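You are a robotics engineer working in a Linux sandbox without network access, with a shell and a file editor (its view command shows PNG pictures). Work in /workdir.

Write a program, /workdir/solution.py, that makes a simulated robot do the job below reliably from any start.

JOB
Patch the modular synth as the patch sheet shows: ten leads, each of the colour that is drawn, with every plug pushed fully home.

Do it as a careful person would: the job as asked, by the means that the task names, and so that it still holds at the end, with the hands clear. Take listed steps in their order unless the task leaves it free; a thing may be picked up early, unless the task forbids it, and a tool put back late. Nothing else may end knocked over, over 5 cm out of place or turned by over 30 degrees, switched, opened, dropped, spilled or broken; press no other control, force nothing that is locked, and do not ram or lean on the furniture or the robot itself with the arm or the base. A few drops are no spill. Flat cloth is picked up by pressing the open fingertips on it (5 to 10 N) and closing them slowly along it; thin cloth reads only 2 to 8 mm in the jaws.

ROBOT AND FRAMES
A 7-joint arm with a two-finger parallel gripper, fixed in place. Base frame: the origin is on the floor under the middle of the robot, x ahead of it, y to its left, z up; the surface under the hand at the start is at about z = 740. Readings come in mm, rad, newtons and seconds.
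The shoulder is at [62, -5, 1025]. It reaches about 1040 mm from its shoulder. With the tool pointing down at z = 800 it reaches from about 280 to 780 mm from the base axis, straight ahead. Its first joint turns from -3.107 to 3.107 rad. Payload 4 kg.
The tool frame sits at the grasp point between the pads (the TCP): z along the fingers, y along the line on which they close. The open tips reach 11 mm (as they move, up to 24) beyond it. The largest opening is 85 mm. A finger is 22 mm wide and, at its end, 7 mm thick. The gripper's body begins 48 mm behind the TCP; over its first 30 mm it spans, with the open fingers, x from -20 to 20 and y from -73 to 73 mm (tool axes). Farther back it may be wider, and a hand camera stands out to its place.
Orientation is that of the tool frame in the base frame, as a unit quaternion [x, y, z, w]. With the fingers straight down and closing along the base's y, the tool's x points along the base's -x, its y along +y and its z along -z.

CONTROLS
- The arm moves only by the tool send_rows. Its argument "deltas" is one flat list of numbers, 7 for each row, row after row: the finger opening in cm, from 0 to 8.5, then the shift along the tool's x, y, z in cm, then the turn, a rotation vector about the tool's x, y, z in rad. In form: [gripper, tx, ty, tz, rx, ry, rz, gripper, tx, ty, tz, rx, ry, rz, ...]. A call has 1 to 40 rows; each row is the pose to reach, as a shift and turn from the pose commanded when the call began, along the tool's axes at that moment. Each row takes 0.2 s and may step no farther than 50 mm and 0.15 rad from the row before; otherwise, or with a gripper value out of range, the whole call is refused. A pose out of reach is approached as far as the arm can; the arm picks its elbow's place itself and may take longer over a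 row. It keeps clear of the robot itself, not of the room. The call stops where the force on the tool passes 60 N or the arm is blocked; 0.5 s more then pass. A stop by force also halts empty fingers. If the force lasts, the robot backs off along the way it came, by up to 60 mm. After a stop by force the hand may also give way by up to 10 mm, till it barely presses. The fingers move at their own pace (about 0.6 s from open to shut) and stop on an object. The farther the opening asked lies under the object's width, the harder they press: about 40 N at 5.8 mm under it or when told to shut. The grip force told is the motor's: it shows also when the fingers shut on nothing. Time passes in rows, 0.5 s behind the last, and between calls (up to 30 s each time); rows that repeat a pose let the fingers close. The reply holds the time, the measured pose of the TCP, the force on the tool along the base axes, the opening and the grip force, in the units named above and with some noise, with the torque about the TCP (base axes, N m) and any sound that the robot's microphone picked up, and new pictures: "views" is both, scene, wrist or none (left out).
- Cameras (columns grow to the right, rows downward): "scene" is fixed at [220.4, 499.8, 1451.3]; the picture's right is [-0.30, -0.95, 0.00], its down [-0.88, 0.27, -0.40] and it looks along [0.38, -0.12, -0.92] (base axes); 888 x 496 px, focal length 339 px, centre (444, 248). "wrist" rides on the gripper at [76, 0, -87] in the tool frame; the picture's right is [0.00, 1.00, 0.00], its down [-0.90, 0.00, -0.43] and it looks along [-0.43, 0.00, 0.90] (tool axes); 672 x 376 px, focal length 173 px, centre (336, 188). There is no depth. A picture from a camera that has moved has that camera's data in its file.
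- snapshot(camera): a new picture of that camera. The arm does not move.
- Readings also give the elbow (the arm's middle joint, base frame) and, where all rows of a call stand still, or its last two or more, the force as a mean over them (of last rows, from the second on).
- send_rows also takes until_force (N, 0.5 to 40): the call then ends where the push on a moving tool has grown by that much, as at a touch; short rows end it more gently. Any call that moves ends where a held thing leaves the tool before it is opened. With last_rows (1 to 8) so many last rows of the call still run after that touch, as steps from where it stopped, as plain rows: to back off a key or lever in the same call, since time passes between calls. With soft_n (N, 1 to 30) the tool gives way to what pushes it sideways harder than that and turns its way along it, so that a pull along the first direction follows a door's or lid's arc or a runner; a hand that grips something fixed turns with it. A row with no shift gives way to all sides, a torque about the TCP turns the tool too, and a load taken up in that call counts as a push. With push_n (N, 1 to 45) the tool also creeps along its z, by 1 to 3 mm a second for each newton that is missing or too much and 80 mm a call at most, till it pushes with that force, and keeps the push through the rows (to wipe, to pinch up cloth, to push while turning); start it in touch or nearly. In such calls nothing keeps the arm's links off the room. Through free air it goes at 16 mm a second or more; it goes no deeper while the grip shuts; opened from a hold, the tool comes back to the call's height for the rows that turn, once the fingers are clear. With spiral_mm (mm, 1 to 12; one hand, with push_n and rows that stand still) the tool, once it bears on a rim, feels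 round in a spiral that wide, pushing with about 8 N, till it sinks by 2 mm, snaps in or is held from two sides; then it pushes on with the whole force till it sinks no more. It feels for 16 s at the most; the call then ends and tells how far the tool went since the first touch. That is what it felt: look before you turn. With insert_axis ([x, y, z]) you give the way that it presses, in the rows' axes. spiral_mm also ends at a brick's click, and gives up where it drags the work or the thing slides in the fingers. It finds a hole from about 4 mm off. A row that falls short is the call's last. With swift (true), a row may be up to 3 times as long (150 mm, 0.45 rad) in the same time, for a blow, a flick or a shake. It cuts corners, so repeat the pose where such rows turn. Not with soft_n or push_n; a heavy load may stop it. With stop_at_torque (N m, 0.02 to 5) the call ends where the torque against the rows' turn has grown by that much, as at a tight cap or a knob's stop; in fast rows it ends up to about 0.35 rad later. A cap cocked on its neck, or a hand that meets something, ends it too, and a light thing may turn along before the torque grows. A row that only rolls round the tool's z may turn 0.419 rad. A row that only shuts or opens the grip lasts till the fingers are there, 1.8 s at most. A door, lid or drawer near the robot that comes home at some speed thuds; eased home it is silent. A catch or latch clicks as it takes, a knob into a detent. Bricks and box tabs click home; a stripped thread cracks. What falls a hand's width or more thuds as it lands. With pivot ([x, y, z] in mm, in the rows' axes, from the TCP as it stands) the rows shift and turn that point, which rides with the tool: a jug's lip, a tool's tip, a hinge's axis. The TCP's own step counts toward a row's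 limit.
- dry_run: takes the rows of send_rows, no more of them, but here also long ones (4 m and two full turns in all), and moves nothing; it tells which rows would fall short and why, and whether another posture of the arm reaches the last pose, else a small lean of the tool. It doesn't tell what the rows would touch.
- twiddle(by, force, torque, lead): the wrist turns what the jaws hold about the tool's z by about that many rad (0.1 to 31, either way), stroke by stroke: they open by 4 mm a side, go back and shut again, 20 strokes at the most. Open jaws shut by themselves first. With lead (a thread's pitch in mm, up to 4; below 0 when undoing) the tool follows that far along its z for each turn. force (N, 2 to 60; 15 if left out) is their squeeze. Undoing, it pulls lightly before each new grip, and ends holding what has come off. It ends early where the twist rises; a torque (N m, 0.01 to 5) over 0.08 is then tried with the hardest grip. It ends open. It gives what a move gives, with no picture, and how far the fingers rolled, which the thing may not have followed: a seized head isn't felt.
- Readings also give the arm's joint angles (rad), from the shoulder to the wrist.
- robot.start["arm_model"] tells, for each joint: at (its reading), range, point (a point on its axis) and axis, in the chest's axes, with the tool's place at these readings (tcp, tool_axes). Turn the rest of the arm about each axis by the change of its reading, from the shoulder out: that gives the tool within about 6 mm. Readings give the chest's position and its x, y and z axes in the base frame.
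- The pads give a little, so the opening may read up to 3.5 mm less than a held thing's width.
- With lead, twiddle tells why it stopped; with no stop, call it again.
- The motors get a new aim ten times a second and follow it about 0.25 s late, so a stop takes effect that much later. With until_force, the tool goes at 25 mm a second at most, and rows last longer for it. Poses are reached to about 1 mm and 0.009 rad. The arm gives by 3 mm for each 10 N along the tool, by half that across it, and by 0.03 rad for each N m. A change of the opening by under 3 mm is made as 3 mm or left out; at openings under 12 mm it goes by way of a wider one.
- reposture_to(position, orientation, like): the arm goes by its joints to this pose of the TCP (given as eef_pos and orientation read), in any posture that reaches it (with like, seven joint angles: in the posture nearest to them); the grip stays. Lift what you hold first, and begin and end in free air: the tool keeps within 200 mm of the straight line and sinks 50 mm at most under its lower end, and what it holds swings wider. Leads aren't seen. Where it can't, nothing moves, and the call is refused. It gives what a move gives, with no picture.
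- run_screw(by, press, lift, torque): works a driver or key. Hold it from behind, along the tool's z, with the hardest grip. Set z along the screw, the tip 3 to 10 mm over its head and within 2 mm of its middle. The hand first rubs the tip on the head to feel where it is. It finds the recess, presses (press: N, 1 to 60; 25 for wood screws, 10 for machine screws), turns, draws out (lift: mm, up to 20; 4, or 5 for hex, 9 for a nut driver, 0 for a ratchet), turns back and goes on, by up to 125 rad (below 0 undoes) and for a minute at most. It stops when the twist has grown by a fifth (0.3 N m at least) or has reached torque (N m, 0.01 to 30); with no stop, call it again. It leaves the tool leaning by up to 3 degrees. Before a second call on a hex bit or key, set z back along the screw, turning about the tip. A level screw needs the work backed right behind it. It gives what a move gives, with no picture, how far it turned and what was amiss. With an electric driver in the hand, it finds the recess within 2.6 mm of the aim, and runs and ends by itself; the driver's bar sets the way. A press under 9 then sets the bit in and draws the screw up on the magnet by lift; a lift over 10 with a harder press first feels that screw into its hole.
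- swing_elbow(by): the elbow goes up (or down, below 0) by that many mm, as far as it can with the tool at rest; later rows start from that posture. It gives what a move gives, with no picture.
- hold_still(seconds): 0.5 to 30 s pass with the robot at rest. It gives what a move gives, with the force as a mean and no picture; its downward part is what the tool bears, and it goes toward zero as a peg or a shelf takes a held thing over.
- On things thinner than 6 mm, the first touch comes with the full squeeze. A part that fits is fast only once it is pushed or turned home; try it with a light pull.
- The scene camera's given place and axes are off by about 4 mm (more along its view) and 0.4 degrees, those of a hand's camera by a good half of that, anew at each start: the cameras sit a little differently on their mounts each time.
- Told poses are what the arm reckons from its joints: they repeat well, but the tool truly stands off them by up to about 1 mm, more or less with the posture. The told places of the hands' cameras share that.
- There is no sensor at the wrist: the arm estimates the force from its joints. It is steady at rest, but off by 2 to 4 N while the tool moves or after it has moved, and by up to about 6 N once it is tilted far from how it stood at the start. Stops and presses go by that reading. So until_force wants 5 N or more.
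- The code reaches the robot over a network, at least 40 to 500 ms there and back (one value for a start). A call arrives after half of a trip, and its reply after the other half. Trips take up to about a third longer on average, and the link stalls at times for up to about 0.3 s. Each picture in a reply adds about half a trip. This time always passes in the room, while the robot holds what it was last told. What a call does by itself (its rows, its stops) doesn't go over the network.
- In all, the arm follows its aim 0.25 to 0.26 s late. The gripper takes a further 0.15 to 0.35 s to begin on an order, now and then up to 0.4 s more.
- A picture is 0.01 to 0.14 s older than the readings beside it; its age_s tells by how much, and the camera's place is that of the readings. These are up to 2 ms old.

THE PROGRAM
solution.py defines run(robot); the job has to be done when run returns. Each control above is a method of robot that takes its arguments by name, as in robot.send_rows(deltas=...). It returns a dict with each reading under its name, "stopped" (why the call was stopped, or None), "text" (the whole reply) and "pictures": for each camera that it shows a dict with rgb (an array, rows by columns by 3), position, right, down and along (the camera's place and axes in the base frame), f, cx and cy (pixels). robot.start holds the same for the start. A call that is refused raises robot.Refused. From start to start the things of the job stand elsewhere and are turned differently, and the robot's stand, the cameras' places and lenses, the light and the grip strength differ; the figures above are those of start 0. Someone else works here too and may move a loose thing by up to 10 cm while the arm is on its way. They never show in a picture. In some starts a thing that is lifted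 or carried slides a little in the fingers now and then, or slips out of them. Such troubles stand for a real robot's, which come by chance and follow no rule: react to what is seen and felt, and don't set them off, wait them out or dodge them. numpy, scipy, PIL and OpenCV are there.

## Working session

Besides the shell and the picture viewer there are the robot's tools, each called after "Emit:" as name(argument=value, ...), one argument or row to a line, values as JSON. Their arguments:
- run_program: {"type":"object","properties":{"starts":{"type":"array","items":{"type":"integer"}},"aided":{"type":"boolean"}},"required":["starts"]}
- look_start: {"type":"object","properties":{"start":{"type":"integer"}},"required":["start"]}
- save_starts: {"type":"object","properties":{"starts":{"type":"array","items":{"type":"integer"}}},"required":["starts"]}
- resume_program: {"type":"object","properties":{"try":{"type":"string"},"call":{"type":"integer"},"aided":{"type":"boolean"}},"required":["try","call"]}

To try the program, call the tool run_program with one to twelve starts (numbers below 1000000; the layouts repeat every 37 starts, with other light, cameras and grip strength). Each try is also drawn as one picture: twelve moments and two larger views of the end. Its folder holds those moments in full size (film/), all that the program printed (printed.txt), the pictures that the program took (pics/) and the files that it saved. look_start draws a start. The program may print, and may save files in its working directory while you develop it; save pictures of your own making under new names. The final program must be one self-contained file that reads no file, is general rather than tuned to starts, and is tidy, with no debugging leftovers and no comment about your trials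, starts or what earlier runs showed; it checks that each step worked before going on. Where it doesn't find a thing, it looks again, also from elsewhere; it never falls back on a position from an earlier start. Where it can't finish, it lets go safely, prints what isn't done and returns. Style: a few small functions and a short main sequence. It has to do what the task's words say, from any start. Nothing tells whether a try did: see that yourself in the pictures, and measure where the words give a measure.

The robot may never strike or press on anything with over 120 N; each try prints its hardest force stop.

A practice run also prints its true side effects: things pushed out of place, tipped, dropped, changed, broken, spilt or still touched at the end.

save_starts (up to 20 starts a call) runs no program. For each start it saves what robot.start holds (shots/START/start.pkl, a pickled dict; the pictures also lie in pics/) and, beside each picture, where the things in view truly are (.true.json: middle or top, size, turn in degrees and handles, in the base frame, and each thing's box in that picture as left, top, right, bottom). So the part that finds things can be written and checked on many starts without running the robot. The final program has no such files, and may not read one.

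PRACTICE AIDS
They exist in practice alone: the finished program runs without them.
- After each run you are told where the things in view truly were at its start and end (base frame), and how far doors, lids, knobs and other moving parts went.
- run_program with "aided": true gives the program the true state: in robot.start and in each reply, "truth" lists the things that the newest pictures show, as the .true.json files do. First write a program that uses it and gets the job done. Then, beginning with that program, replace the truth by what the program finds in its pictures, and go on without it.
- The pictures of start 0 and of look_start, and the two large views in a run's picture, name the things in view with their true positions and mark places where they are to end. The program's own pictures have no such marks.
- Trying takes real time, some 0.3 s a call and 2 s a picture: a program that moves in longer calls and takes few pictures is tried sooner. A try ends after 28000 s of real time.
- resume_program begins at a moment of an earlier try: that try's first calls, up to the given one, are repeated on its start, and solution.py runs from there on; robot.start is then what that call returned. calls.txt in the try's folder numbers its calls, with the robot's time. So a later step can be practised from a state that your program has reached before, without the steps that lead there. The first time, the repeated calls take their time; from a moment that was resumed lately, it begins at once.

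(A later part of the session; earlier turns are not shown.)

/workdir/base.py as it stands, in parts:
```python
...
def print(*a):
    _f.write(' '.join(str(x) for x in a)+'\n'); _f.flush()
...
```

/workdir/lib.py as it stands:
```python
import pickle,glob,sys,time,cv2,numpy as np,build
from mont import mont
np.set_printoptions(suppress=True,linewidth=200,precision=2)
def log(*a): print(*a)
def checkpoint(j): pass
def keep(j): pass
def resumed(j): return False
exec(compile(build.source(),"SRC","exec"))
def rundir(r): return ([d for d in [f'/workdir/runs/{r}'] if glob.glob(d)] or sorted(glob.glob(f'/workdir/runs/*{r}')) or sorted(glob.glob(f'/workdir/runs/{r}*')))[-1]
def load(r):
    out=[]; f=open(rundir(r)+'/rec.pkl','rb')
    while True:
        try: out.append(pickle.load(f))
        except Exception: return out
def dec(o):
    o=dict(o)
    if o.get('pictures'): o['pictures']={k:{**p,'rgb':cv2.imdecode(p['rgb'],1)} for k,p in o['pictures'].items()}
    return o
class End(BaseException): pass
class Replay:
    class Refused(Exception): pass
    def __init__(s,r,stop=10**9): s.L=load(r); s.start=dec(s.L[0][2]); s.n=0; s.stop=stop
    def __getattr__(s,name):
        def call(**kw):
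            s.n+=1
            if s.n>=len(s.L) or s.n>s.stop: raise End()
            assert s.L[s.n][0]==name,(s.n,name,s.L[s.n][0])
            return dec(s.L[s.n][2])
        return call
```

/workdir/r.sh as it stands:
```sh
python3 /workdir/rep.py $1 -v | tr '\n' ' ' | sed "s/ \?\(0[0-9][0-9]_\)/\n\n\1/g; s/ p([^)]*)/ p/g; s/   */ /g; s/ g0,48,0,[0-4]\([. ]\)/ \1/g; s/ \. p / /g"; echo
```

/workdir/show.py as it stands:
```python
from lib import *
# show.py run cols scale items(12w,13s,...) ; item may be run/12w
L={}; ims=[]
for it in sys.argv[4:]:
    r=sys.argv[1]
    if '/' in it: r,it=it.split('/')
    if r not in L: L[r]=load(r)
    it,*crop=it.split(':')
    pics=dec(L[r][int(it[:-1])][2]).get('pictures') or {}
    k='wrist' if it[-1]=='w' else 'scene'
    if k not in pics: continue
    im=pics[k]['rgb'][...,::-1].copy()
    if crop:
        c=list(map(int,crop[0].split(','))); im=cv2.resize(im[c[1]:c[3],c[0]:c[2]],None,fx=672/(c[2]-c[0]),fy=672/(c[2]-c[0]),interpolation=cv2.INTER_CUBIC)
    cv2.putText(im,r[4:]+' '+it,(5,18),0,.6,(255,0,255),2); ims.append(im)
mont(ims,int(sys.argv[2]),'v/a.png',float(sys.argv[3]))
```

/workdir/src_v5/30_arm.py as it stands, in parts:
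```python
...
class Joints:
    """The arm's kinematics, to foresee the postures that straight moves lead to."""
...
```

Emit:
run_program(
  starts=[21,22,24,42,47,54,56,57,37,38,40,43],
)

```text
start 21: the program ran to its end; ended at 19 s after 13 calls; force stops 0; side effects: none; picture: runs/022_start21/film.png
truly, at the start (base frame, mm): yellow patch lead middle [186.0, 354.0, 743.0]; yellow patch plug middle [244.0, 428.0, 745.0], turned 131.0 degrees; yellow patch plug middle [266.0, 403.0, 745.0], turned 131.0 degrees; blue patch lead middle [347.0, 199.0, 743.0]; blue patch plug middle [404.0, 274.0, 745.0], turned 133.0 degrees; blue patch plug middle [427.0, 249.0, 745.0], turned 133.0 degrees; yellow patch lead middle [-9.0, 526.0, 743.0]; yellow patch plug middle [76.0, 568.0, 745.0], turned 105.0 degrees; yellow patch plug middle [85.0, 535.0, 745.0], turned 105.0 degrees; red patch lead middle [227.0, 800.0, 743.0]; red patch plug middle [181.0, 719.0, 745.0], turned 161.0 degrees; red patch plug middle [213.0, 707.0, 745.0], turned 161.0 degrees; green patch lead middle [301.0, 265.0, 743.0]; green patch plug middle [361.0, 339.0, 745.0], turned 129.0 degrees; green patch plug middle [381.0, 310.0, 745.0], turned 133.0 degrees; green patch lead middle [150.0, 406.0, 743.0]
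truly, at the end (base frame, mm): yellow patch lead middle [186.0, 354.0, 743.0]; yellow patch plug middle [244.0, 428.0, 745.0], turned 131.0 degrees; yellow patch plug middle [266.0, 403.0, 745.0], turned 131.0 degrees; blue patch lead middle [347.0, 199.0, 743.0]; blue patch plug middle [404.0, 274.0, 745.0], turned 133.0 degrees; blue patch plug middle [427.0, 249.0, 745.0], turned 133.0 degrees; yellow patch lead middle [-9.0, 526.0, 743.0]; yellow patch plug middle [76.0, 568.0, 745.0], turned 105.0 degrees; yellow patch plug middle [85.0, 535.0, 745.0], turned 105.0 degrees; red patch lead middle [227.0, 800.0, 743.0]; red patch plug middle [181.0, 719.0, 745.0], turned 161.0 degrees; red patch plug middle [213.0, 707.0, 745.0], turned 161.0 degrees; green patch lead middle [301.0, 265.0, 743.0]; green patch plug middle [361.0, 339.0, 745.0], turned 129.0 degrees; green patch plug middle [381.0, 310.0, 745.0], turned 133.0 degrees; green patch lead middle [150.0, 406.0, 743.0]
Not done (the hand was held up on its way); jacks (row, column) still empty: all

start 22: the program ran to its end; ended at 3087 s after 1360 calls; force stops 0; side effects: none; picture: runs/022_start22/film.png
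truly, at the start (base frame, mm): yellow patch lead middle [369.0, 292.0, 744.0]; yellow patch plug middle [408.0, 379.0, 745.0], turned 145.0 degrees; yellow patch plug middle [438.0, 356.0, 746.0], turned 144.0 degrees; blue patch lead middle [524.0, 154.0, 743.0]; blue patch plug middle [571.0, 235.0, 745.0], turned 139.0 degrees; blue patch plug middle [597.0, 213.0, 745.0], turned 139.0 degrees; yellow patch lead middle [226.0, 503.0, 743.0]; yellow patch plug middle [278.0, 582.0, 745.0], turned 136.0 degrees; yellow patch plug middle [303.0, 558.0, 745.0], turned 136.0 degrees; red patch lead middle [400.0, 754.0, 743.0]; red patch plug middle [340.0, 682.0, 745.0], turned 150.0 degrees; red patch plug middle [369.0, 665.0, 745.0], turned 150.0 degrees; green patch lead middle [480.0, 198.0, 743.0]; green patch plug middle [520.0, 283.0, 745.0], turned 144.0 degrees; green patch plug middle [548.0, 263.0, 745.0], turned 144.0 degrees; green patch lead middle [389.0, 401.0, 743.0]
truly, at the end (base frame, mm): yellow patch lead middle [408.0, 513.0, 851.0]; yellow patch plug middle [480.0, 521.0, 798.0], turned 127.0 degrees; blue patch lead middle [452.0, 468.0, 850.0]; blue patch plug middle [522.0, 479.0, 798.0], turned 129.0 degrees; blue patch plug middle [501.0, 542.0, 827.0], turned 102.0 degrees; yellow patch lead middle [488.0, 437.0, 853.0]; yellow patch plug middle [563.0, 436.0, 798.0], turned 160.0 degrees; yellow patch plug middle [522.0, 521.0, 827.0], turned 106.0 degrees; red patch lead middle [785.0, -15.0, 743.0]; red patch plug middle [925.0, 28.0, 746.0], turned -65.0 degrees; red patch plug middle [649.0, 4.0, 746.0], turned 113.0 degrees; green patch lead middle [561.0, 114.0, 748.0]; green patch plug middle [628.0, 46.0, 747.0], turned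 -100.0 degrees; green patch plug middle [665.0, 138.0, 746.0], turned -94.0 degrees; green patch lead middle [552.0, 372.0, 833.0]; green patch plug middle [627.0, 371.0, 798.0], turned 158.0 degrees
Not done (too many tries at one jack); jacks (row, column) still empty: [(1, 9), (0, 10), (1, 8), (0, 11), (1, 7)]

start 24: the program ran to its end; ended at 2303 s after 1091 calls; force stops 0; side effects: none; picture: runs/022_start24/film.png
truly, at the start (base frame, mm): yellow patch lead middle [356.0, 76.0, 743.0]; yellow patch plug middle [451.0, 79.0, 745.0], turned 81.0 degrees; yellow patch plug middle [445.0, 45.0, 745.0], turned 81.0 degrees; blue patch lead middle [383.0, -138.0, 743.0]; blue patch plug middle [476.0, -129.0, 745.0], turned 85.0 degrees; blue patch plug middle [473.0, -163.0, 745.0], turned 85.0 degrees; yellow patch lead middle [289.0, 280.0, 743.0]; yellow patch plug middle [383.0, 291.0, 745.0], turned 86.0 degrees; yellow patch plug middle [380.0, 257.0, 745.0], turned 86.0 degrees; red patch lead middle [573.0, 267.0, 743.0]; red patch plug middle [489.0, 309.0, 745.0], turned 74.0 degrees; red patch plug middle [480.0, 277.0, 745.0], turned 74.0 degrees; green patch lead middle [375.0, -77.0, 743.0]; green patch plug middle [468.0, -65.0, 745.0], turned 87.0 degrees; green patch plug middle [466.0, -99.0, 745.0], turned 87.0 degrees; green patch lead middle [339.0, 142.0, 743.0]
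truly, at the end (base frame, mm): blue patch plug middle [544.0, 70.0, 798.0], turned 91.0 degrees; yellow patch lead middle [490.0, 68.0, 832.0]; yellow patch plug middle [545.0, 10.0, 798.0], turned 79.0 degrees; red patch lead middle [489.0, -62.0, 836.0]; red patch plug middle [574.0, -50.0, 827.0], turned -125.0 degrees; red patch plug middle [545.0, -110.0, 798.0], turned -89.0 degrees; green patch lead middle [491.0, -24.0, 835.0]; green patch plug middle [545.0, -80.0, 798.0], turned 81.0 degrees; green patch plug middle [574.0, 10.0, 827.0], turned 61.0 degrees; green patch lead middle [500.0, -67.0, 844.0]; green patch plug middle [574.0, -20.0, 827.0], turned -92.0 degrees; green patch plug middle [545.0, -140.0, 798.0], turned 95.0 degrees; red patch lead middle [493.0, 19.0, 843.0]; red patch plug middle [545.0, -50.0, 798.0], turned 92.0 degrees; white patch lead middle [495.0, 40.0, 841.0]; white patch plug middle [545.0, -20.0, 798.0], turned -90.0 degrees

start 42: the program ran to its end; ended at 3262 s after 1610 calls; force stops 0; side effects: none; picture: runs/022_start42/film.png
truly, at the start (base frame, mm): yellow patch lead middle [312.0, 167.0, 743.0]; yellow patch plug middle [405.0, 184.0, 745.0], turned 90.0 degrees; yellow patch plug middle [405.0, 150.0, 745.0], turned 90.0 degrees; blue patch lead middle [294.0, -26.0, 743.0]; blue patch plug middle [387.0, -19.0, 745.0], turned 84.0 degrees; blue patch plug middle [384.0, -53.0, 745.0], turned 84.0 degrees; yellow patch lead middle [455.0, 397.0, 746.0]; yellow patch plug middle [525.0, 461.0, 745.0], turned 118.0 degrees; yellow patch plug middle [542.0, 431.0, 745.0], turned 118.0 degrees; red patch lead middle [557.0, 376.0, 743.0]; red patch plug middle [466.0, 400.0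, 745.0], turned 86.0 degrees; red patch plug middle [463.0, 366.0, 745.0], turned 85.0 degrees; green patch lead middle [382.0, 8.0, 743.0]; green patch plug middle [474.0, 2.0, 745.0], turned 79.0 degrees; green patch plug middle [468.0, -32.0, 745.0], turned 79.0 degrees; green patch lead middle [365.0, 240.0, 743.0]
truly, at the end (base frame, mm): yellow patch lead middle [478.0, 280.0, 853.0]; blue patch lead middle [479.0, 221.0, 848.0]; blue patch plug middle [536.0, 178.0, 798.0], turned 87.0 degrees; yellow patch lead middle [484.0, 167.0, 854.0]; yellow patch plug middle [536.0, 118.0, 798.0], turned 82.0 degrees; red patch lead middle [480.0, 35.0, 850.0]; red patch plug middle [537.0, -2.0, 798.0], turned 83.0 degrees; red patch plug middle [566.0, 58.0, 827.0], turned 57.0 degrees; green patch lead middle [481.0, 83.0, 837.0]; green patch plug middle [537.0, 28.0, 798.0], turned 87.0 degrees; green patch plug middle [566.0, 118.0, 827.0], turned 62.0 degrees; green patch lead middle [506.0, 41.0, 846.0]; green patch plug middle [566.0, 88.0, 827.0], turned -67.0 degrees; green patch plug middle [538.0, -32.0, 798.0], turned 91.0 degrees; red patch lead middle [486.0, 125.0, 845.0]; red patch plug middle [537.0, 58.0, 798.0], turned 90.0 degrees

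start 47: the program ran to its end; ended at 2353 s after 1125 calls; force stops 0; side effects: none; picture: runs/022_start47/film.png
truly, at the start (base frame, mm): yellow patch lead middle [196.0, 357.0, 743.0]; yellow patch plug middle [257.0, 429.0, 745.0], turned 129.0 degrees; yellow patch plug middle [279.0, 402.0, 745.0], turned 129.0 degrees; blue patch lead middle [305.0, 216.0, 745.0]; blue patch plug middle [386.0, 265.0, 746.0], turned 110.0 degrees; blue patch plug middle [400.0, 224.0, 745.0], turned 107.0 degrees; yellow patch lead middle [99.0, 510.0, 744.0]; yellow patch plug middle [81.0, 604.0, 745.0], turned -179.0 degrees; yellow patch plug middle [126.0, 601.0, 745.0], turned 174.0 degrees; red patch lead middle [247.0, 718.0, 743.0]; red patch plug middle [162.0, 680.0, 745.0], turned 124.0 degrees; red patch plug middle [181.0, 652.0, 745.0], turned 124.0 degrees; green patch lead middle [289.0, 233.0, 746.0]; green patch plug middle [334.0, 314.0, 746.0], turned 140.0 degrees; green patch plug middle [361.0, 295.0, 746.0], turned 142.0 degrees; green patch lead middle [176.0, 426.0, 743.0]
truly, at the end (base frame, mm): yellow patch lead middle [216.0, 553.0, 854.0]; yellow patch plug middle [286.0, 563.0, 798.0], turned 135.0 degrees; yellow patch plug middle [265.0, 627.0, 827.0], turned 121.0 degrees; blue patch lead middle [261.0, 508.0, 853.0]; blue patch plug middle [328.0, 521.0, 798.0], turned 136.0 degrees; blue patch plug middle [308.0, 584.0, 827.0], turned 117.0 degrees; yellow patch lead middle [291.0, 479.0, 842.0]; yellow patch plug middle [371.0, 478.0, 798.0], turned 128.0 degrees; yellow patch plug middle [329.0, 563.0, 827.0], turned 122.0 degrees; red patch lead middle [382.0, 385.0, 846.0]; red patch plug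 middle [434.0, 456.0, 827.0], turned -93.0 degrees; red patch plug middle [454.0, 392.0, 799.0], turned -43.0 degrees; green patch lead middle [391.0, 384.0, 842.0]; green patch plug middle [476.0, 371.0, 798.0], turned 129.0 degrees; green patch plug middle [413.0, 477.0, 827.0], turned 108.0 degrees; green patch lead middle [438.0, 441.0, 847.0]

start 54: the program ran to its end; ended at 2393 s after 1261 calls; force stops 0; side effects: patch red a on the floor; patch red b on the floor; picture: runs/022_start54/film.png
truly, at the start (base frame, mm): yellow patch lead middle [202.0, 338.0, 743.0]; yellow patch plug middle [246.0, 421.0, 745.0], turned 142.0 degrees; yellow patch plug middle [273.0, 400.0, 745.0], turned 142.0 degrees; blue patch lead middle [329.0, 167.0, 743.0]; blue patch plug middle [376.0, 248.0, 745.0], turned 139.0 degrees; blue patch plug middle [402.0, 226.0, 745.0], turned 139.0 degrees; yellow patch lead middle [20.0, 451.0, 743.0]; yellow patch plug middle [65.0, 534.0, 745.0], turned 141.0 degrees; yellow patch plug middle [91.0, 512.0, 745.0], turned 141.0 degrees; red patch lead middle [223.0, 791.0, 743.0]; red patch plug middle [180.0, 708.0, 745.0], turned 163.0 degrees; red patch plug middle [212.0, 698.0, 745.0], turned 163.0 degrees; green patch lead middle [320.0, 244.0, 743.0]; green patch plug middle [355.0, 331.0, 745.0], turned 147.0 degrees; green patch plug middle [384.0, 313.0, 745.0], turned 147.0 degrees; green patch lead middle [149.0, 396.0, 743.0]
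truly, at the end (base frame, mm): yellow patch lead middle [197.0, 530.0, 856.0]; yellow patch plug middle [266.0, 537.0, 798.0], turned 133.0 degrees; yellow patch plug middle [248.0, 601.0, 827.0], turned 117.0 degrees; blue patch lead middle [238.0, 484.0, 852.0]; blue patch plug middle [307.0, 493.0, 798.0], turned 135.0 degrees; blue patch plug middle [288.0, 557.0, 827.0], turned 112.0 degrees; yellow patch lead middle [267.0, 455.0, 837.0]; yellow patch plug middle [347.0, 449.0, 798.0], turned 123.0 degrees; yellow patch plug middle [309.0, 535.0, 827.0], turned 128.0 degrees; green patch lead middle [577.0, 83.0, 743.0]; green patch plug middle [699.0, 71.0, 746.0], turned 73.0 degrees; green patch lead middle [329.0, 375.0, 832.0]; green patch plug middle [369.0, 468.0, 827.0], turned 166.0 degrees; green patch plug middle [408.0, 382.0, 798.0], turned 137.0 degrees; red patch lead middle [306.0, 421.0, 838.0]; red patch plug middle [388.0, 404.0, 798.0], turned 112.0 degrees
Not done (too many tries at one jack); jacks (row, column) still empty: [(0, 10), (1, 8), (0, 11), (1, 7)]

start 56: the program ran to its end; ended at 2777 s after 1392 calls; force stops 0; side effects: none; picture: runs/022_start56/film.png
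truly, at the start (base frame, mm): yellow patch lead middle [371.0, 125.0, 743.0]; yellow patch plug middle [465.0, 129.0, 745.0], turned 82.0 degrees; yellow patch plug middle [461.0, 95.0, 745.0], turned 82.0 degrees; blue patch lead middle [372.0, -102.0, 743.0]; blue patch plug middle [463.0, -78.0, 745.0], turned 94.0 degrees; blue patch plug middle [466.0, -112.0, 745.0], turned 94.0 degrees; yellow patch lead middle [376.0, 321.0, 744.0]; yellow patch plug middle [454.0, 371.0, 745.0], turned 110.0 degrees; yellow patch plug middle [468.0, 341.0, 745.0], turned 113.0 degrees; red patch lead middle [632.0, 315.0, 743.0]; red patch plug middle [560.0, 376.0, 745.0], turned 60.0 degrees; red patch plug middle [543.0, 347.0, 745.0], turned 60.0 degrees; green patch lead middle [331.0, -7.0, 743.0]; green patch plug middle [425.0, -8.0, 745.0], turned 79.0 degrees; green patch plug middle [417.0, -41.0, 745.0], turned 78.0 degrees; green patch lead middle [369.0, 187.0, 743.0]
truly, at the end (base frame, mm): yellow patch lead middle [472.0, 215.0, 845.0]; blue patch lead middle [472.0, 153.0, 847.0]; blue patch plug middle [527.0, 108.0, 798.0], turned 85.0 degrees; yellow patch lead middle [473.0, 108.0, 832.0]; yellow patch plug middle [525.0, 48.0, 798.0], turned 74.0 degrees; red patch lead middle [466.0, -30.0, 842.0]; red patch plug middle [521.0, -72.0, 798.0], turned 82.0 degrees; red patch plug middle [553.0, -13.0, 827.0], turned 59.0 degrees; green patch lead middle [476.0, 22.0, 825.0]; green patch plug middle [555.0, 47.0, 827.0], turned 154.0 degrees; green patch plug middle [522.0, -42.0, 798.0], turned 90.0 degrees; green patch lead middle [474.0, -33.0, 846.0]; green patch plug middle [554.0, 17.0, 827.0], turned 173.0 degrees; green patch plug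 middle [520.0, -102.0, 798.0], turned 92.0 degrees; red patch lead middle [475.0, 61.0, 836.0]; red patch plug middle [523.0, -12.0, 798.0], turned 85.0 degrees

start 57: the program ran to its end; ended at 2597 s after 1042 calls; force stops 0; side effects: none; picture: runs/022_start57/film.png
truly, at the start (base frame, mm): yellow patch lead middle [281.0, 387.0, 743.0]; yellow patch plug middle [348.0, 453.0, 745.0], turned 124.0 degrees; yellow patch plug middle [367.0, 424.0, 745.0], turned 124.0 degrees; blue patch lead middle [401.0, 214.0, 743.0]; blue patch plug middle [469.0, 280.0, 745.0], turned 126.0 degrees; blue patch plug middle [486.0, 252.0, 745.0], turned 123.0 degrees; yellow patch lead middle [102.0, 429.0, 743.0]; yellow patch plug middle [115.0, 523.0, 746.0], turned 161.0 degrees; yellow patch plug middle [154.0, 509.0, 746.0], turned 159.0 degrees; red patch lead middle [250.0, 775.0, 743.0]; red patch plug middle [221.0, 686.0, 745.0], turned 172.0 degrees; red patch plug middle [254.0, 681.0, 745.0], turned 172.0 degrees; green patch lead middle [370.0, 267.0, 743.0]; green patch plug middle [424.0, 343.0, 745.0], turned 134.0 degrees; green patch plug middle [449.0, 320.0, 745.0], turned 134.0 degrees; green patch lead middle [193.0, 404.0, 743.0]
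truly, at the end (base frame, mm): yellow patch lead middle [285.0, 537.0, 852.0]; blue patch lead middle [327.0, 492.0, 852.0]; blue patch plug middle [396.0, 501.0, 798.0], turned 132.0 degrees; yellow patch lead middle [357.0, 461.0, 841.0]; yellow patch plug middle [437.0, 457.0, 798.0], turned 129.0 degrees; red patch lead middle [441.0, 372.0, 840.0]; red patch plug middle [518.0, 368.0, 798.0], turned -40.0 degrees; red patch plug middle [499.0, 433.0, 827.0], turned 30.0 degrees; green patch lead middle [424.0, 391.0, 844.0]; green patch plug middle [498.0, 390.0, 798.0], turned 138.0 degrees; green patch plug middle [459.0, 477.0, 827.0], turned 102.0 degrees; green patch lead middle [455.0, 361.0, 845.0]; green patch plug middle [538.0, 346.0, 798.0], turned 138.0 degrees; green patch plug middle [479.0, 455.0, 827.0], turned 101.0 degrees; red patch lead middle [394.0, 428.0, 847.0]; red patch plug middle [477.0, 413.0, 798.0], turned 134.0 degrees

start 37: the program ran to its end; ended at 2876 s after 1265 calls; force stops 0; side effects: none; picture: runs/022_start37/film.png
truly, at the start (base frame, mm): yellow patch lead middle [345.0, 366.0, 743.0]; yellow patch plug middle [397.0, 445.0, 745.0], turned 136.0 degrees; yellow patch plug middle [421.0, 421.0, 745.0], turned 136.0 degrees; blue patch lead middle [519.0, 236.0, 743.0]; blue patch plug middle [579.0, 309.0, 745.0], turned 130.0 degrees; blue patch plug middle [600.0, 283.0, 745.0], turned 130.0 degrees; yellow patch lead middle [144.0, 522.0, 743.0]; yellow patch plug middle [217.0, 581.0, 745.0], turned 118.0 degrees; yellow patch plug middle [233.0, 551.0, 745.0], turned 118.0 degrees; red patch lead middle [468.0, 787.0, 743.0]; red patch plug middle [377.0, 775.0, 745.0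], turned 108.0 degrees; red patch plug middle [384.0, 742.0, 745.0], turned 109.0 degrees; green patch lead middle [421.0, 221.0, 743.0]; green patch plug middle [465.0, 304.0, 745.0], turned 142.0 degrees; green patch plug middle [491.0, 283.0, 745.0], turned 142.0 degrees; green patch lead middle [315.0, 443.0, 743.0]
truly, at the end (base frame, mm): yellow patch lead middle [357.0, 558.0, 851.0]; yellow patch plug middle [428.0, 566.0, 798.0], turned 131.0 degrees; yellow patch plug middle [408.0, 630.0, 827.0], turned 120.0 degrees; blue patch lead middle [400.0, 514.0, 850.0]; blue patch plug middle [470.0, 523.0, 798.0], turned 133.0 degrees; blue patch plug middle [450.0, 587.0, 827.0], turned 105.0 degrees; yellow patch lead middle [432.0, 482.0, 840.0]; yellow patch plug middle [511.0, 480.0, 798.0], turned 133.0 degrees; yellow patch plug middle [470.0, 565.0, 827.0], turned 105.0 degrees; red patch lead middle [520.0, 397.0, 836.0]; red patch plug middle [574.0, 457.0, 827.0], turned -63.0 degrees; red patch plug middle [595.0, 394.0, 798.0], turned 168.0 degrees; green patch lead middle [532.0, 385.0, 843.0]; green patch plug middle [615.0, 372.0, 798.0], turned 138.0 degrees; green patch plug middle [554.0, 479.0, 827.0], turned 102.0 degrees; green patch lead middle [499.0, 422.0, 821.0]

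start 38: the program ran to its end; ended at 2316 s after 1118 calls; force stops 0; side effects: none; picture: runs/022_start38/film.png
truly, at the start (base frame, mm): yellow patch lead middle [308.0, 83.0, 744.0]; yellow patch plug middle [394.0, 117.0, 746.0], turned 101.0 degrees; yellow patch plug middle [404.0, 89.0, 745.0], turned 100.0 degrees; blue patch lead middle [356.0, -104.0, 743.0]; blue patch plug middle [447.0, -81.0, 745.0], turned 94.0 degrees; blue patch plug middle [449.0, -114.0, 745.0], turned 94.0 degrees; yellow patch lead middle [453.0, 379.0, 743.0]; yellow patch plug middle [541.0, 414.0, 745.0], turned 101.0 degrees; yellow patch plug middle [548.0, 381.0, 745.0], turned 102.0 degrees; red patch plug middle [617.0, 380.0, 745.0], turned 101.0 degrees; green patch lead middle [346.0, -20.0, 743.0]; green patch plug middle [440.0, -12.0, 745.0], turned 84.0 degrees; green patch plug middle [437.0, -46.0, 745.0], turned 84.0 degrees; green patch lead middle [369.0, 113.0, 743.0]; green patch plug middle [446.0, 160.0, 745.0], turned 106.0 degrees; green patch plug middle [465.0, 129.0, 745.0], turned 109.0 degrees
truly, at the end (base frame, mm): yellow patch lead middle [507.0, 229.0, 853.0]; blue patch lead middle [502.0, 170.0, 847.0]; blue patch plug middle [555.0, 122.0, 798.0], turned 81.0 degrees; yellow patch lead middle [501.0, 128.0, 832.0]; yellow patch plug middle [549.0, 62.0, 798.0], turned 78.0 degrees; red patch lead middle [488.0, 1.0, 838.0]; red patch plug middle [537.0, -57.0, 798.0], turned -92.0 degrees; red patch plug middle [573.0, -1.0, 827.0], turned -12.0 degrees; green patch lead middle [492.0, 36.0, 837.0]; green patch plug middle [540.0, -27.0, 798.0], turned 81.0 degrees; green patch plug middle [578.0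, 59.0, 827.0], turned 54.0 degrees; green patch lead middle [490.0, -14.0, 843.0]; green patch plug middle [535.0, -87.0, 798.0], turned 82.0 degrees; green patch plug middle [576.0, 29.0, 827.0], turned 56.0 degrees; red patch lead middle [499.0, 75.0, 849.0]; red patch plug middle [543.0, 2.0, 798.0], turned 85.0 degrees

start 40: the program ran to its end; ended at 48 s after 28 calls; force stops 0; side effects: none; picture: runs/022_start40/film.png
truly, at the start (base frame, mm): yellow patch lead middle [254.0, 293.0, 743.0]; yellow patch plug middle [317.0, 363.0, 745.0], turned 127.0 degrees; yellow patch plug middle [338.0, 336.0, 745.0], turned 127.0 degrees; blue patch lead middle [437.0, 141.0, 743.0]; blue patch plug middle [481.0, 223.0, 745.0], turned 142.0 degrees; blue patch plug middle [508.0, 202.0, 745.0], turned 142.0 degrees; yellow patch lead middle [76.0, 475.0, 743.0]; yellow patch plug middle [161.0, 516.0, 745.0], turned 105.0 degrees; yellow patch plug middle [170.0, 483.0, 745.0], turned 105.0 degrees; red patch lead middle [328.0, 687.0, 743.0]; red patch plug middle [266.0, 617.0, 745.0], turned 149.0 degrees; red patch plug middle [295.0, 599.0, 745.0], turned 149.0 degrees; green patch lead middle [364.0, 198.0, 744.0]; green patch plug middle [425.0, 265.0, 745.0], turned 125.0 degrees; green patch plug middle [450.0, 244.0, 745.0], turned 128.0 degrees; green patch lead middle [224.0, 335.0, 743.0]
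truly, at the end (base frame, mm): yellow patch lead middle [254.0, 293.0, 743.0]; yellow patch plug middle [317.0, 363.0, 745.0], turned 127.0 degrees; yellow patch plug middle [338.0, 336.0, 745.0], turned 127.0 degrees; blue patch lead middle [437.0, 141.0, 743.0]; blue patch plug middle [481.0, 223.0, 745.0], turned 142.0 degrees; blue patch plug middle [508.0, 202.0, 745.0], turned 142.0 degrees; yellow patch lead middle [76.0, 475.0, 743.0]; yellow patch plug middle [161.0, 516.0, 745.0], turned 105.0 degrees; yellow patch plug middle [170.0, 483.0, 745.0], turned 105.0 degrees; red patch lead middle [328.0, 687.0, 743.0]; red patch plug middle [266.0, 617.0, 745.0], turned 149.0 degrees; red patch plug middle [295.0, 599.0, 745.0], turned 149.0 degrees; green patch lead middle [364.0, 198.0, 744.0]; green patch plug middle [425.0, 265.0, 745.0], turned 125.0 degrees; green patch plug middle [450.0, 244.0, 745.0], turned 128.0 degrees; green patch lead middle [224.0, 335.0, 743.0]
Not done (the patch sheet could not be read); jacks (row, column) still empty: all

start 43: the program ran to its end; ended at 12 s after 7 calls; force stops 0; side effects: none; picture: runs/022_start43/film.png
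truly, at the start (base frame, mm): yellow patch lead middle [357.0, 397.0, 743.0]; yellow patch plug middle [423.0, 465.0, 745.0], turned 125.0 degrees; yellow patch plug middle [442.0, 437.0, 745.0], turned 125.0 degrees; blue patch lead middle [503.0, 219.0, 743.0]; blue patch plug middle [551.0, 300.0, 745.0], turned 139.0 degrees; blue patch plug middle [577.0, 277.0, 745.0], turned 139.0 degrees; yellow patch lead middle [186.0, 499.0, 743.0]; yellow patch plug middle [242.0, 576.0, 745.0], turned 154.0 degrees; red patch lead middle [369.0, 688.0, 743.0]; red patch plug middle [313.0, 613.0, 745.0], turned 133.0 degrees; green patch lead middle [463.0, 288.0, 743.0]; green patch plug middle [517.0, 364.0, 745.0], turned 134.0 degrees; green patch plug middle [541.0, 340.0, 745.0], turned 134.0 degrees; green patch lead middle [305.0, 418.0, 743.0]; green patch plug middle [358.0, 496.0, 745.0], turned 135.0 degrees; green patch plug middle [383.0, 472.0, 745.0], turned 135.0 degrees
truly, at the end (base frame, mm): yellow patch lead middle [357.0, 397.0, 743.0]; yellow patch plug middle [423.0, 465.0, 745.0], turned 125.0 degrees; yellow patch plug middle [442.0, 437.0, 745.0], turned 125.0 degrees; blue patch lead middle [503.0, 219.0, 743.0]; blue patch plug middle [551.0, 300.0, 745.0], turned 139.0 degrees; blue patch plug middle [577.0, 277.0, 745.0], turned 139.0 degrees; yellow patch lead middle [186.0, 499.0, 743.0]; red patch lead middle [369.0, 688.0, 743.0]; green patch lead middle [463.0, 288.0, 743.0]; green patch plug middle [517.0, 364.0, 745.0], turned 134.0 degrees; green patch plug middle [541.0, 340.0, 745.0], turned 134.0 degrees; green patch lead middle [305.0, 418.0, 743.0]; green patch plug middle [358.0, 496.0, 745.0], turned 135.0 degrees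; green patch plug middle [383.0, 472.0, 745.0], turned 135.0 degrees; red patch lead middle [564.0, 129.0, 743.0]; red patch plug middle [612.0, 210.0, 745.0], turned 138.0 degrees
Not done (the hand was held up on its way); jacks (row, column) still empty: all
```

```bash
cd /workdir; cp -r src src_v6; sh r.sh 022; for s in 21 43 40; do echo; cat runs/022_start$s/dbg.txt | cut -c1-250; done; cat runs/022_start21/calls.txt | cut -c1-200;  cat runs/022_start43/calls.txt | cut -c1-200
```

```text
022_start21 19s 21r 

022_start22 3083s 3758r 33:gP5 g0,12,0,0 63:rP4 g-180,12,0,1 92:gP3 g-170,11,0,1 124:yP2 g0,12,0,0 153:bP1 g0,12,0,0 183:yL2 g0,0,0,0 RG 210:yL2 p 255:yU0 g0,42,0,0. p p 295:wL3 g-10,48,0,0. p p 336:wU1 ... p 375:bL4 g10,42,0,3. p 410:bU2 g0,48,1,0. p p 450:bL5 g0,36,0,0. p 484:yL6 g0,36,0,0. p 517:yU3 553:wL7 g-170,22,0,0 RG 581:wL7 615:wU5 651:rL8 g-180,28,0,0 RG 681:rL8 g20,24,2,8 !695:the fingers closed to 0.0 mm, not on o! 706:rL8 g0,24,2,10 RG 734:rL8 g0,48,1,2. p 769:rU4 g0,12,5,4 !778:the fingers closed to 0.0 mm, not on o! 789:rU4 g10,36,47,10............................... !870:the pin did not find the jack! 891:rU4 g-10,36,8,22 !905:no way to the jack! 923:rU4 g0,12,1,3 RG 951:rU4 g0,36,8,17. p 987:gL9 g0,36,0,8. p 1020:gU6 g0,48,0,9. p p 1061:bU9 g0,48,149,11 !1074:the hand was held up on its way! 1091:bU9 !1098:no way to take the lead! 1109:bU9 !1115:the cord is not where it was! 1127:bU9 !1133:the cord is not where it was! 1144:bU9 !1151:the cord is not where it was! 1162:bU9 !1167:the cord is not where it was! 1178:bU9 !1183:the cord is not where it was! 1195:bU9 !1200:the cord is not where it was! 1211:bU9 !1217:the cord is not where it was! 1228:bU9 !1236:the cord is not where it was! 1248:bU9 !1258:the cord is not where it was! 1269:bU9 !1274:the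 cord is not where it was! 1285:bU9 !1293:the cord is not where it was! 1305:bU9 !1311:the cord is not where it was! 1323:bU9 !1330:the cord is not where it was! 1341:bU9 !1347:the cord is not where it was! !1359:final too many tries at one jack!

022_start24 2303s 3003r 36:gP5 g170,36,0,14 75:rP4 g0,12,0,4 108:gP3 g0,0,0,18 140:yP2 g0,0,0,1 170:bP1 g0,0,0,1 203:yL2 g0,-12,0,0 RG 232:yL2 265:yU0 g0,48,1,0. p 299:wL3 g0,-12,0,0 RG 330:wL3 368:wU1 403:bL4 g0,0,0,5 RG 432:bL4 g10,48,0,0. p 467:bU2 507:bL5 544:yL6 578:yU3 g0,48,0,8. p 616:wL7 g-180,11,0,0 RG 647:wL7 685:wU5 g0,42,1,0. p 722:rL8 g0,0,0,2 RG 752:rL8 g-10,48,0,0. p 787:rU4 821:gL9 858:gU6 897:bU9 g10,48,27,0... p p 942:rL10 979:rU8 g-10,48,0,0. p 1016:gL11 1052:gU7 g0,36,21,0.. p DONE

022_start37 2876s 3444r 36:gP5 g0,12,0,0 70:rP4 g-170,24,0,0 102:gP3 g0,-24,0,1 133:yP2 g0,12,0,0 163:bP1 g0,12,0,0 195:yL2 g0,0,0,0 RG 225:yL2 263:yU0 p 306:wL3 g20,-24,0,2 RG 335:wL3 375:wU1 410:bL4 g0,12,0,0 RG 441:bL4 481:bU2 p 523:bL5 g10,36,0,1. p 558:yL6 g10,42,0,0. p p 599:yU3 637:wL7 g-180,23,0,0 RG 668:wL7 g0,36,0,0. p 703:wU5 g0,36,7,0. p 740:rL8 g10,42,0,4. p 780:rU4 819:gL9 g0,12,0,2 RG 848:gL9 g0,12,0,2 RG 880:gL9 g0,36,0,6.. p 921:gU6 959:bU9 g10,36,7,0. p 998:rL10 g-180,-24,0,7 !1016:something is under the fingers! 1030:rL10 g0,36,0,1.... p p p p p !1089:the plug did not snap in! 1111:rL10 1145:rU8 g0,36,3,0. p 1185:gL11 g-10,48,0,0. p p 1227:gU7 DONE

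022_start38 2316s 2858r 36:gP5 g0,-12,0,1 69:rP4 g-180,13,0,2 99:gP3 g0,-24,0,4 130:yP2 g0,12,0,3 160:bP1 g-180,12,0,4 200:yL2 g0,-12,0,0 RG 229:yL2 267:yU0 303:wL3 g0,-12,0,0 RG 332:wL3 370:wU1 ........... p 425:bL4 g0,-12,0,1 RG 455:bL4 493:bU2 531:bL5 567:yL6 g-10,48,0,0. p 605:yU3 g0,48,0,6... p 645:wL7 g-180,1,0,0 RG 675:wL7 712:wU5 g0,36,3,9.. p p 753:rL8 g0,-12,0,0 RG 782:rL8 819:rU4 858:gL9 g10,48,0,4. p 893:gU6 931:bU9 g0,48,1,0. p 968:rL10 1006:rU8 g0,36,6,0. p 1043:gL11 g10,42,0,4. p 1080:gU7 DONE

022_start40 47s 56r 

022_start42 3262s 3696r 36:gP5 g-180,10,0,9 72:rP4 g-180,28,0,5 <85:thud> 103:gP3 g0,0,0,17 134:yP2 g0,12,0,25 !145:something is under the fingers! 158:bP2 g-180,12,0,3 195:yP1 g0,12,0,27 !205:something is under the fingers! 218:yP1 g0,12,0,27 !229:something is under the fingers! 242:yP1 g0,48,0,25 !256:something is under the fingers! 275:yL2 g0,12,0,26 !285:something is under the fingers! 298:yL2 g0,12,0,27 !313:something is under the fingers! 327:yL2 g0,48,0,25 !340:something is under the fingers! 355:yL2 g0,12,0,24 !369:something is under the fingers! 382:yL2 g0,12,0,24 !397:something is under the fingers! 411:yL2 g0,48,0,22 !424:something is under the fingers! 439:yL2 g0,-12,0,0 RG 469:yL2 507:yU0 543:wL3 g0,-12,0,0 RG 572:wL3 610:wU1 g0,48,1,0. p 646:bL4 g0,-24,0,1 RG 678:bL4 714:bU2 750:bL5 787:yL6 g0,12,0,18 !803:something is under the fingers! 811:yL6 g-20,12,0,1 RG 845:yL6 880:yU3 g0,36,49,6. p 917:wL7 g-170,13,0,0 RG 944:wL7 979:wU5 g0,36,6,0. p 1018:rL8 g0,-24,0,1 RG 1049:rL8 1087:rU4 1126:gL9 1162:gU6 1200:bU9 g10,12,5,0 RG 1231:bU9 g20,36,41,2. p 1268:rL10 g-180,-24,0,10 !1284:something is under the fingers! 1299:rL10 g-180,-24,0,11 !1316:something is under the fingers! 1331:rL10 g-180,-24,0,8 !1348:something is under the fingers!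 1363:rL10 g180,0,0,0 RG 1393:rL10 g-20,48,0,3. p 1430:rU8 1466:gL11 g0,12,0,2 RG 1496:gL11 g0,36,0,0. p 1532:gU7 g0,36,20,0.................... p p DONE

022_start43 12s 11r 

022_start47 2353s 2883r 34:gP5 g170,24,0,13 71:rP4 g-0,0,0,5 104:gP3 g0,-24,0,2 135:yP2 g0,12,0,0 167:bP1 g0,12,0,0 199:yL2 g0,0,0,0 RG 228:yL2 g0,42,0,0. p 263:yU0 p 305:wL3 g0,0,0,0 RG 334:wL3 g-0,48,0,0. p 372:wU1 407:bL4 g0,-12,0,5 RG 438:bL4 g-10,36,0,1. p 475:bU2 g0,48,0,5. p 512:bL5 548:yL6 g10,48,0,1. p 583:yU3 g0,48,0,9... p p 629:wL7 g0,0,0,0 RG 662:wL7 700:wU5 g0,48,0,5. p p 746:rL8 g-10,36,0,6. p 786:rU4 822:gL9 g0,48,0,13 !834:something is under the fingers! 847:gL9 g0,48,0,17. p 884:gU6 g10,48,0,0.. p 925:bU9 g0,36,0,0. p !951:the hand was held up on its way! 964:rL10 g-0,48,0,8. p 1002:rU8 1041:gL11 g10,48,0,4. p p 1085:gU7 .. p DONE

022_start54 2390s 2807r 34:gP5 g170,11,0,10 70:rP4 g-180,18,0,5 99:gP3 g0,0,0,18 130:yP2 g-0,12,0,1 160:bP1 g-180,12,0,3 197:yL2 g0,0,0,0 RG 226:yL2 266:yU0 303:wL3 g0,-12,0,0 RG 334:wL3 369:wU1 g10,42,0,0. p 407:bL4 g0,-12,0,2 RG 437:bL4 477:bU2 514:bL5 g10,48,0,1. p 551:yL6 584:yU3 g10,42,0,0... p p 629:wL7 g180,10,0,0 RG 659:wL7 g-10,48,0,0. p 699:wU5 g0,36,0,10. p 737:rL8 g0,0,0,0 RG 767:rL8 g10,36,0,4............ !808:the plug slipped or is held up! 829:rL8 864:rU4 g-10,36,2,1. p 902:gL9 g0,48,0,8 <918:thud, thud>. p p 942:gU6 g-180,7,0,0 RG 972:gU6 g-0,48,8,8. p p 1015:bU9 g0,36,4,0. p 1051:rL10 !1051:no plug is seen! 1065:rL10 !1065:no plug is seen! 1078:rL10 !1078:no plug is seen! 1091:rL10 !1091:no plug is seen! 1104:rL10 !1104:no plug is seen! 1117:rL10 !1117:no plug is seen! 1130:rL10 !1130:no plug is seen! 1143:rL10 !1143:no plug is seen! 1156:rL10 !1156:no plug is seen! 1169:rL10 !1169:no plug is seen! 1182:rL10 !1182:no plug is seen! 1195:rL10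 !1195:no plug is seen! 1208:rL10 !1208:no plug is seen! 1221:rL10 !1221:no plug is seen! 1234:rL10 !1234:no plug is seen! 1247:rL10 !1247:no plug is seen! !1260:final too many tries at one jack!

022_start56 2777s 3390r 37:gP5 g170,23,0,11 73:rP4 g-0,12,0,0 108:gP3 g0,-24,0,2 139:yP2 g0,0,0,0 171:bP1 g-180,8,0,0 210:yL2 g0,0,0,0 RG 240:yL2 275:yU0 g0,48,3,0 RG 306:yU0 342:wL3 g0,0,0,0 RG 373:wL3 g10,48,0,0. p 410:wU1 p 452:bL4 g-170,11,0,0 RG 485:bL4 g10,48,0,2. p 521:bU2 561:bL5 g10,12,0,11 !576:the fingers closed to 14.4 mm, not on ! 589:bL5 g10,48,0,15. p p 632:yL6 g0,12,0,0 RG 661:yL6 g-10,48,0,0. p 698:yU3 735:wL7 g-180,12,0,0 RG 767:wL7 g0,42,0,1. p 804:wU5 g0,0,9,0 !815:something is under the fingers! 828:wU5 g0,48,4,0. p 864:rL8 g10,48,0,1. p 900:rU4 939:gL9 980:gU6 g0,36,8,0. p 1016:bU9 g0,12,13,0 RG 1050:bU9 g-180,46,0,1 RG 1085:bU9 g10,36,19,0 RG 1118:bU9 g10,36,15,0 RG 1151:bU9 g0,36,18,0. p 1187:rL10 g0,12,0,0 RG 1218:rL10 g-20,48,0,3. p 1254:rU8 1288:gL11 g-0,48,0,3. p 1322:gU7 g0,36,47,1 RG 1357:gU7 g0,36,11,0. p DONE

022_start57 2596s 2926r 35:gP5 g0,0,0,2 69:rP4 g-180,13,0,0 100:gP3 g0,-12,0,17 131:yP2 g0,-12,0,9 162:bP1 g0,12,0,0 194:yL2 g-10,36,0,0. p 228:yU0 g0,48,1,0. p p 269:wL3 g0,0,0,0 RG 299:wL3 337:wU1 373:bL4 g0,-12,0,9 RG 403:bL4 g0,42,0,0. p 440:bU2 478:bL5 g0,36,0,2. p 513:yL6 g10,48,0,0. p 548:yU3 587:wL7 g0,-24,0,0 RG 617:wL7 g0,42,0,0. p 652:wU5 691:rL8 g10,36,0,6. p 725:rU4 761:gL9 g10,48,0,9. p 801:gU6 839:bU9 g10,48,3,0. p 875:rL10 g0,36,0,2. p p p p 926:rU8 g0,36,12,0. p p 968:gL11 g0,48,0,7. p 1003:gU7 DONE 

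[13 19s 21r] short stopped in row 7: the arm was blocked (arm near th [-66.16  54.72 170.1   -0.32   0.01   0.33] [-40.   120.   160.    -0.7    0.     0.52] [ 0.94  1.31 -1.2 ]
[13 19s 21r] TROUBLE final the hand was held up on its way

[0 0s 0r] swing 215 [ 2.13 -0.72  1.44  1.57  0.71  1.66  2.48]
[5 8s 8r] swing 112 [ 2.92 -0.46  2.09  1.57  0.4   1.35  1.64]
[7 12s 11r] short None [-180.2   -68.56  274.7     1.52   -0.      0.  ] [-130.      0.    260.      1.31    0.      0.  ] [-0.96 -1.57 -0.5 ]
[7 12s 11r] TROUBLE final the hand was held up on its way

[13 21s 31r] swing 167 [ 1.92  0.77  1.02  1.74 -0.28  0.69 -0.91]
[15 28s 38r] fit [-0.35 -0.53 -0.1   0.    0.81  1.59 -2.29 -0.    0.    0.  ] 92 0.08
[22 40s 48r] sheet [277.04  44.35   0.05] [5 1 4 3 3 1 4 0 2 0 2 5 4 3 1 0 4 2 2 0 3 5 5 5]
[28 47s 56r] sheet [263.88  69.33   0.01] [5 4 1 4 4 4 4 4 4 4 4 4 1 4 3 1 5 4 4 4 4 4 4 4]
[28 47s 56r] TROUBLE final the patch sheet could not be read
1 1.3 s send_rows
2 1.4 s snapshot
3 1.5 s snapshot
4 6.0 s send_rows
5 6.2 s dry_run
6 8.0 s send_rows
7 8.2 s dry_run
8 10.8 s send_rows
9 11.0 s dry_run
10 14.1 s send_rows
11 16.4 s send_rows
12 16.6 s dry_run
13 18.8 s send_rows
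1 2.1 s swing_elbow
2 3.0 s send_rows
3 3.2 s snapshot
4 3.6 s snapshot
5 8.5 s send_rows
6 9.8 s swing_elbow
7 11.7 s send_rows
```

View /workdir/runs/022_start21/film.png

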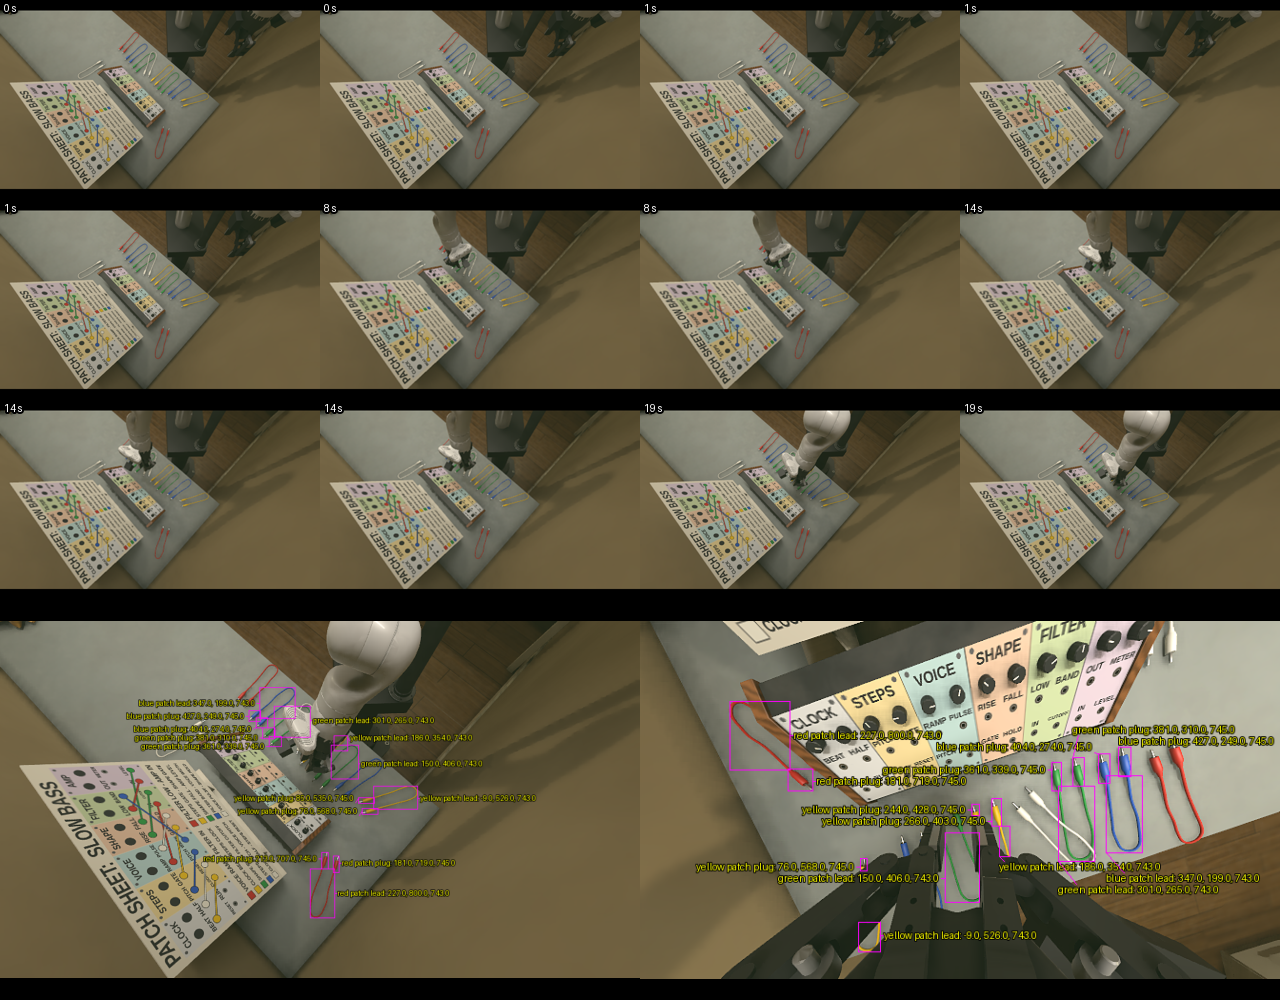

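```bash
cd /workdir && python3 - <<'E'
from rp import *
for r in ('022_start21','022_start43'):
    L=load(r)
    for i,(n,kw,o) in enumerate(L):
        if 'joint angles' in o: print(i,n,len((kw or {}).get('deltas',[]))//7,np.round(o['joint angles'],2),np.round(o['eef_pos']),np.round(o['elbow']),o.get('stopped'))
        else: print(i,n,str(o)[:200])
    print(L[-1][2]['text'][:600])
print(np.round(Joints(L[0][2]).limits,2))
E
python3 show.py 022_start40 3 0.9 17w 18w 19w 20w 21w 22w 24w 26w 28w
```

```text
0 start 0 [ 1.46  0.24 -0.48  1.62  0.11  1.32  1.19] [ -44.  374. 1047.] [  77.   94. 1435.] None
1 send_rows 1 [ 1.46  0.24 -0.48  1.62  0.11  1.32  1.19] [ -44.  374. 1047.] [  77.   94. 1435.] None
2 snapshot {'stopped': None, 'text': 'taken', 'taken': '', 'pictures': {'scene': {'position': array([ 220. ,  649.8, 1451.1]), 'right': array([-1.  ,  0.03,  0.  ]), 'down': array([ 0.03,  0.98, -0.17]), 'along'
3 snapshot {'stopped': None, 'text': 'taken', 'taken': '', 'pictures': {'wrist': {'position': array([-119.6,  373.3, 1134.2]), 'right': array([-0.,  1.,  0.]), 'down': array([ 0.9 , -0.  ,  0.43]), 'along': arra
4 send_rows 8 [ 1.05  0.3  -0.11  1.65  0.04  1.19  0.89] [ 236.  377. 1000.] [ 127.  106. 1426.] None
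5 dry_run {'stopped': None, 'text': 'every row is in reach', 'every row is in reach': '', 'pictures': {}}
6 send_rows 6 [ 0.82  0.47 -0.13  1.76 -0.03  0.88  1.23] [314. 367. 900.] [ 194.  135. 1400.] None
7 dry_run {'stopped': None, 'text': 'every row is in reach', 'every row is in reach': '', 'pictures': {}}
8 send_rows 10 [ 0.33  0.43 -0.31  2.05 -0.7   0.42  1.46] [383. 351. 900.] [ 225.   51. 1408.] None
9 dry_run {'stopped': None, 'text': 'every row is in reach', 'every row is in reach': '', 'pictures': {}}
10 send_rows 12 [ 1.21  0.41  0.25  1.83 -0.13  0.78  0.05] [299. 389. 910.] [ 126.  157. 1410.] None
11 send_rows 5 [ 1.4   0.4   0.35  1.87 -0.12  0.73 -0.25] [266. 405. 910.] [  95.  162. 1411.] None
12 dry_run {'stopped': None, 'text': 'every row is in reach', 'every row is in reach': '', 'pictures': {}}
13 send_rows 12 [ 1.63  0.47  0.41  1.82  0.11  0.66 -0.94] [246. 461. 910.] [  54.  193. 1399.] stopped in row 7: the arm was blocked (arm near the robot's body); the commanded pose is now the measured one
clock: 18.8
eef_pos: [246.3, 460.9, 910.1]
orientation: [0.964, 0.209, 0.162, -0.039]
ft_force: [-0.2, 1.6, -1.2]
torque: [-0.12, -0.06, -0.01]
grip_width: 21.6
gripper_force: 0.1
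joint angles: [1.634, 0.471, 0.407, 1.817, 0.11, 0.665, -0.939]
elbow: [53.9, 192.9, 1398.9]
joints allow a turn about the tool's z of: [0.349, -4.712]
chest position: [0.1, 0.2, 1024.6]
chest axes: [[1.0, 0.0, -0.0001], [0.0, 1.0, 0.0], [0.0001, 0.0, 1.0]]
stops so far: 1
stopped in row 7: the arm was blocked (arm near the robot's body); the commanded pose is now the measured one
0 start 0 [ 2.13 -0.72  1.44  1.57  0.71  1.66  2.48] [ 458.  -28. 1069.] [ 214. -224. 1347.] None
1 swing_elbow 0 [ 2.22 -0.35  2.03  1.57  0.31  1.42  2.93] [ 458.  -28. 1069.] [ 155. -101. 1422.] None
2 send_rows 1 [ 2.22 -0.35  2.03  1.57  0.31  1.42  2.92] [ 458.  -28. 1069.] [ 155. -101. 1422.] None
3 snapshot {'stopped': None, 'text': 'taken', 'taken': '', 'pictures': {'scene': {'position': array([ 220.1, -648.8, 1292.1]), 'right': array([ 0.99, -0.13,  0.  ]), 'down': array([-0.03, -0.23, -0.97]), 'along'
4 snapshot {'stopped': None, 'text': 'taken', 'taken': '', 'pictures': {'wrist': {'position': array([ 382.8,  -27.8, 1156. ]), 'right': array([-0.,  1.,  0.]), 'down': array([ 0.9 , -0.  ,  0.43]), 'along': arra
5 send_rows 12 [ 2.92 -0.46  2.09  1.57  0.4   1.35  1.64] [ 432.  214. 1028.] [ 240.  -26. 1404.] None
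6 swing_elbow 0 [ 2.97 -0.42  2.21  1.57  0.34  1.33  1.71] [ 432.  214. 1028.] [ 226.  -12. 1411.] None
7 send_rows 9 [ 3.06 -0.85  1.61  1.47  0.85  1.61  0.9 ] [ 426.  298. 1015.] [ 372.  -13. 1308.] None
clock: 11.7
eef_pos: [426.0, 297.5, 1014.7]
orientation: [0.415, 0.91, 0.002, 0.0]
ft_force: [0.4, -1.8, -0.5]
torque: [0.45, -0.02, -0.11]
grip_width: 22.0
gripper_force: 0.1
joint angles: [3.061, -0.85, 1.613, 1.466, 0.85, 1.606, 0.904]
elbow: [372.0, -13.0, 1308.0]
out of reach, approached as far as the arm can: row 5 (row 5: joint 1 at its end (1 is at the shoulder); short by 11.0 mm and 0.017 rad)
joints allow a turn about the tool's z of: [4.014, -2.094]
chest position: [-0.0, 0.0, 1024.8]
chest axes: [[1.0, 0.0, 0.0], [0.0, 1.0, 0.0], [0.0, 0.0, 1.0]]
[[-3.05 -2.2  -3.05  0.03 -3.05 -2.04 -3.05]
 [ 3.05  2.2   3.05  2.53  3.05  2.04  3.05]]
```

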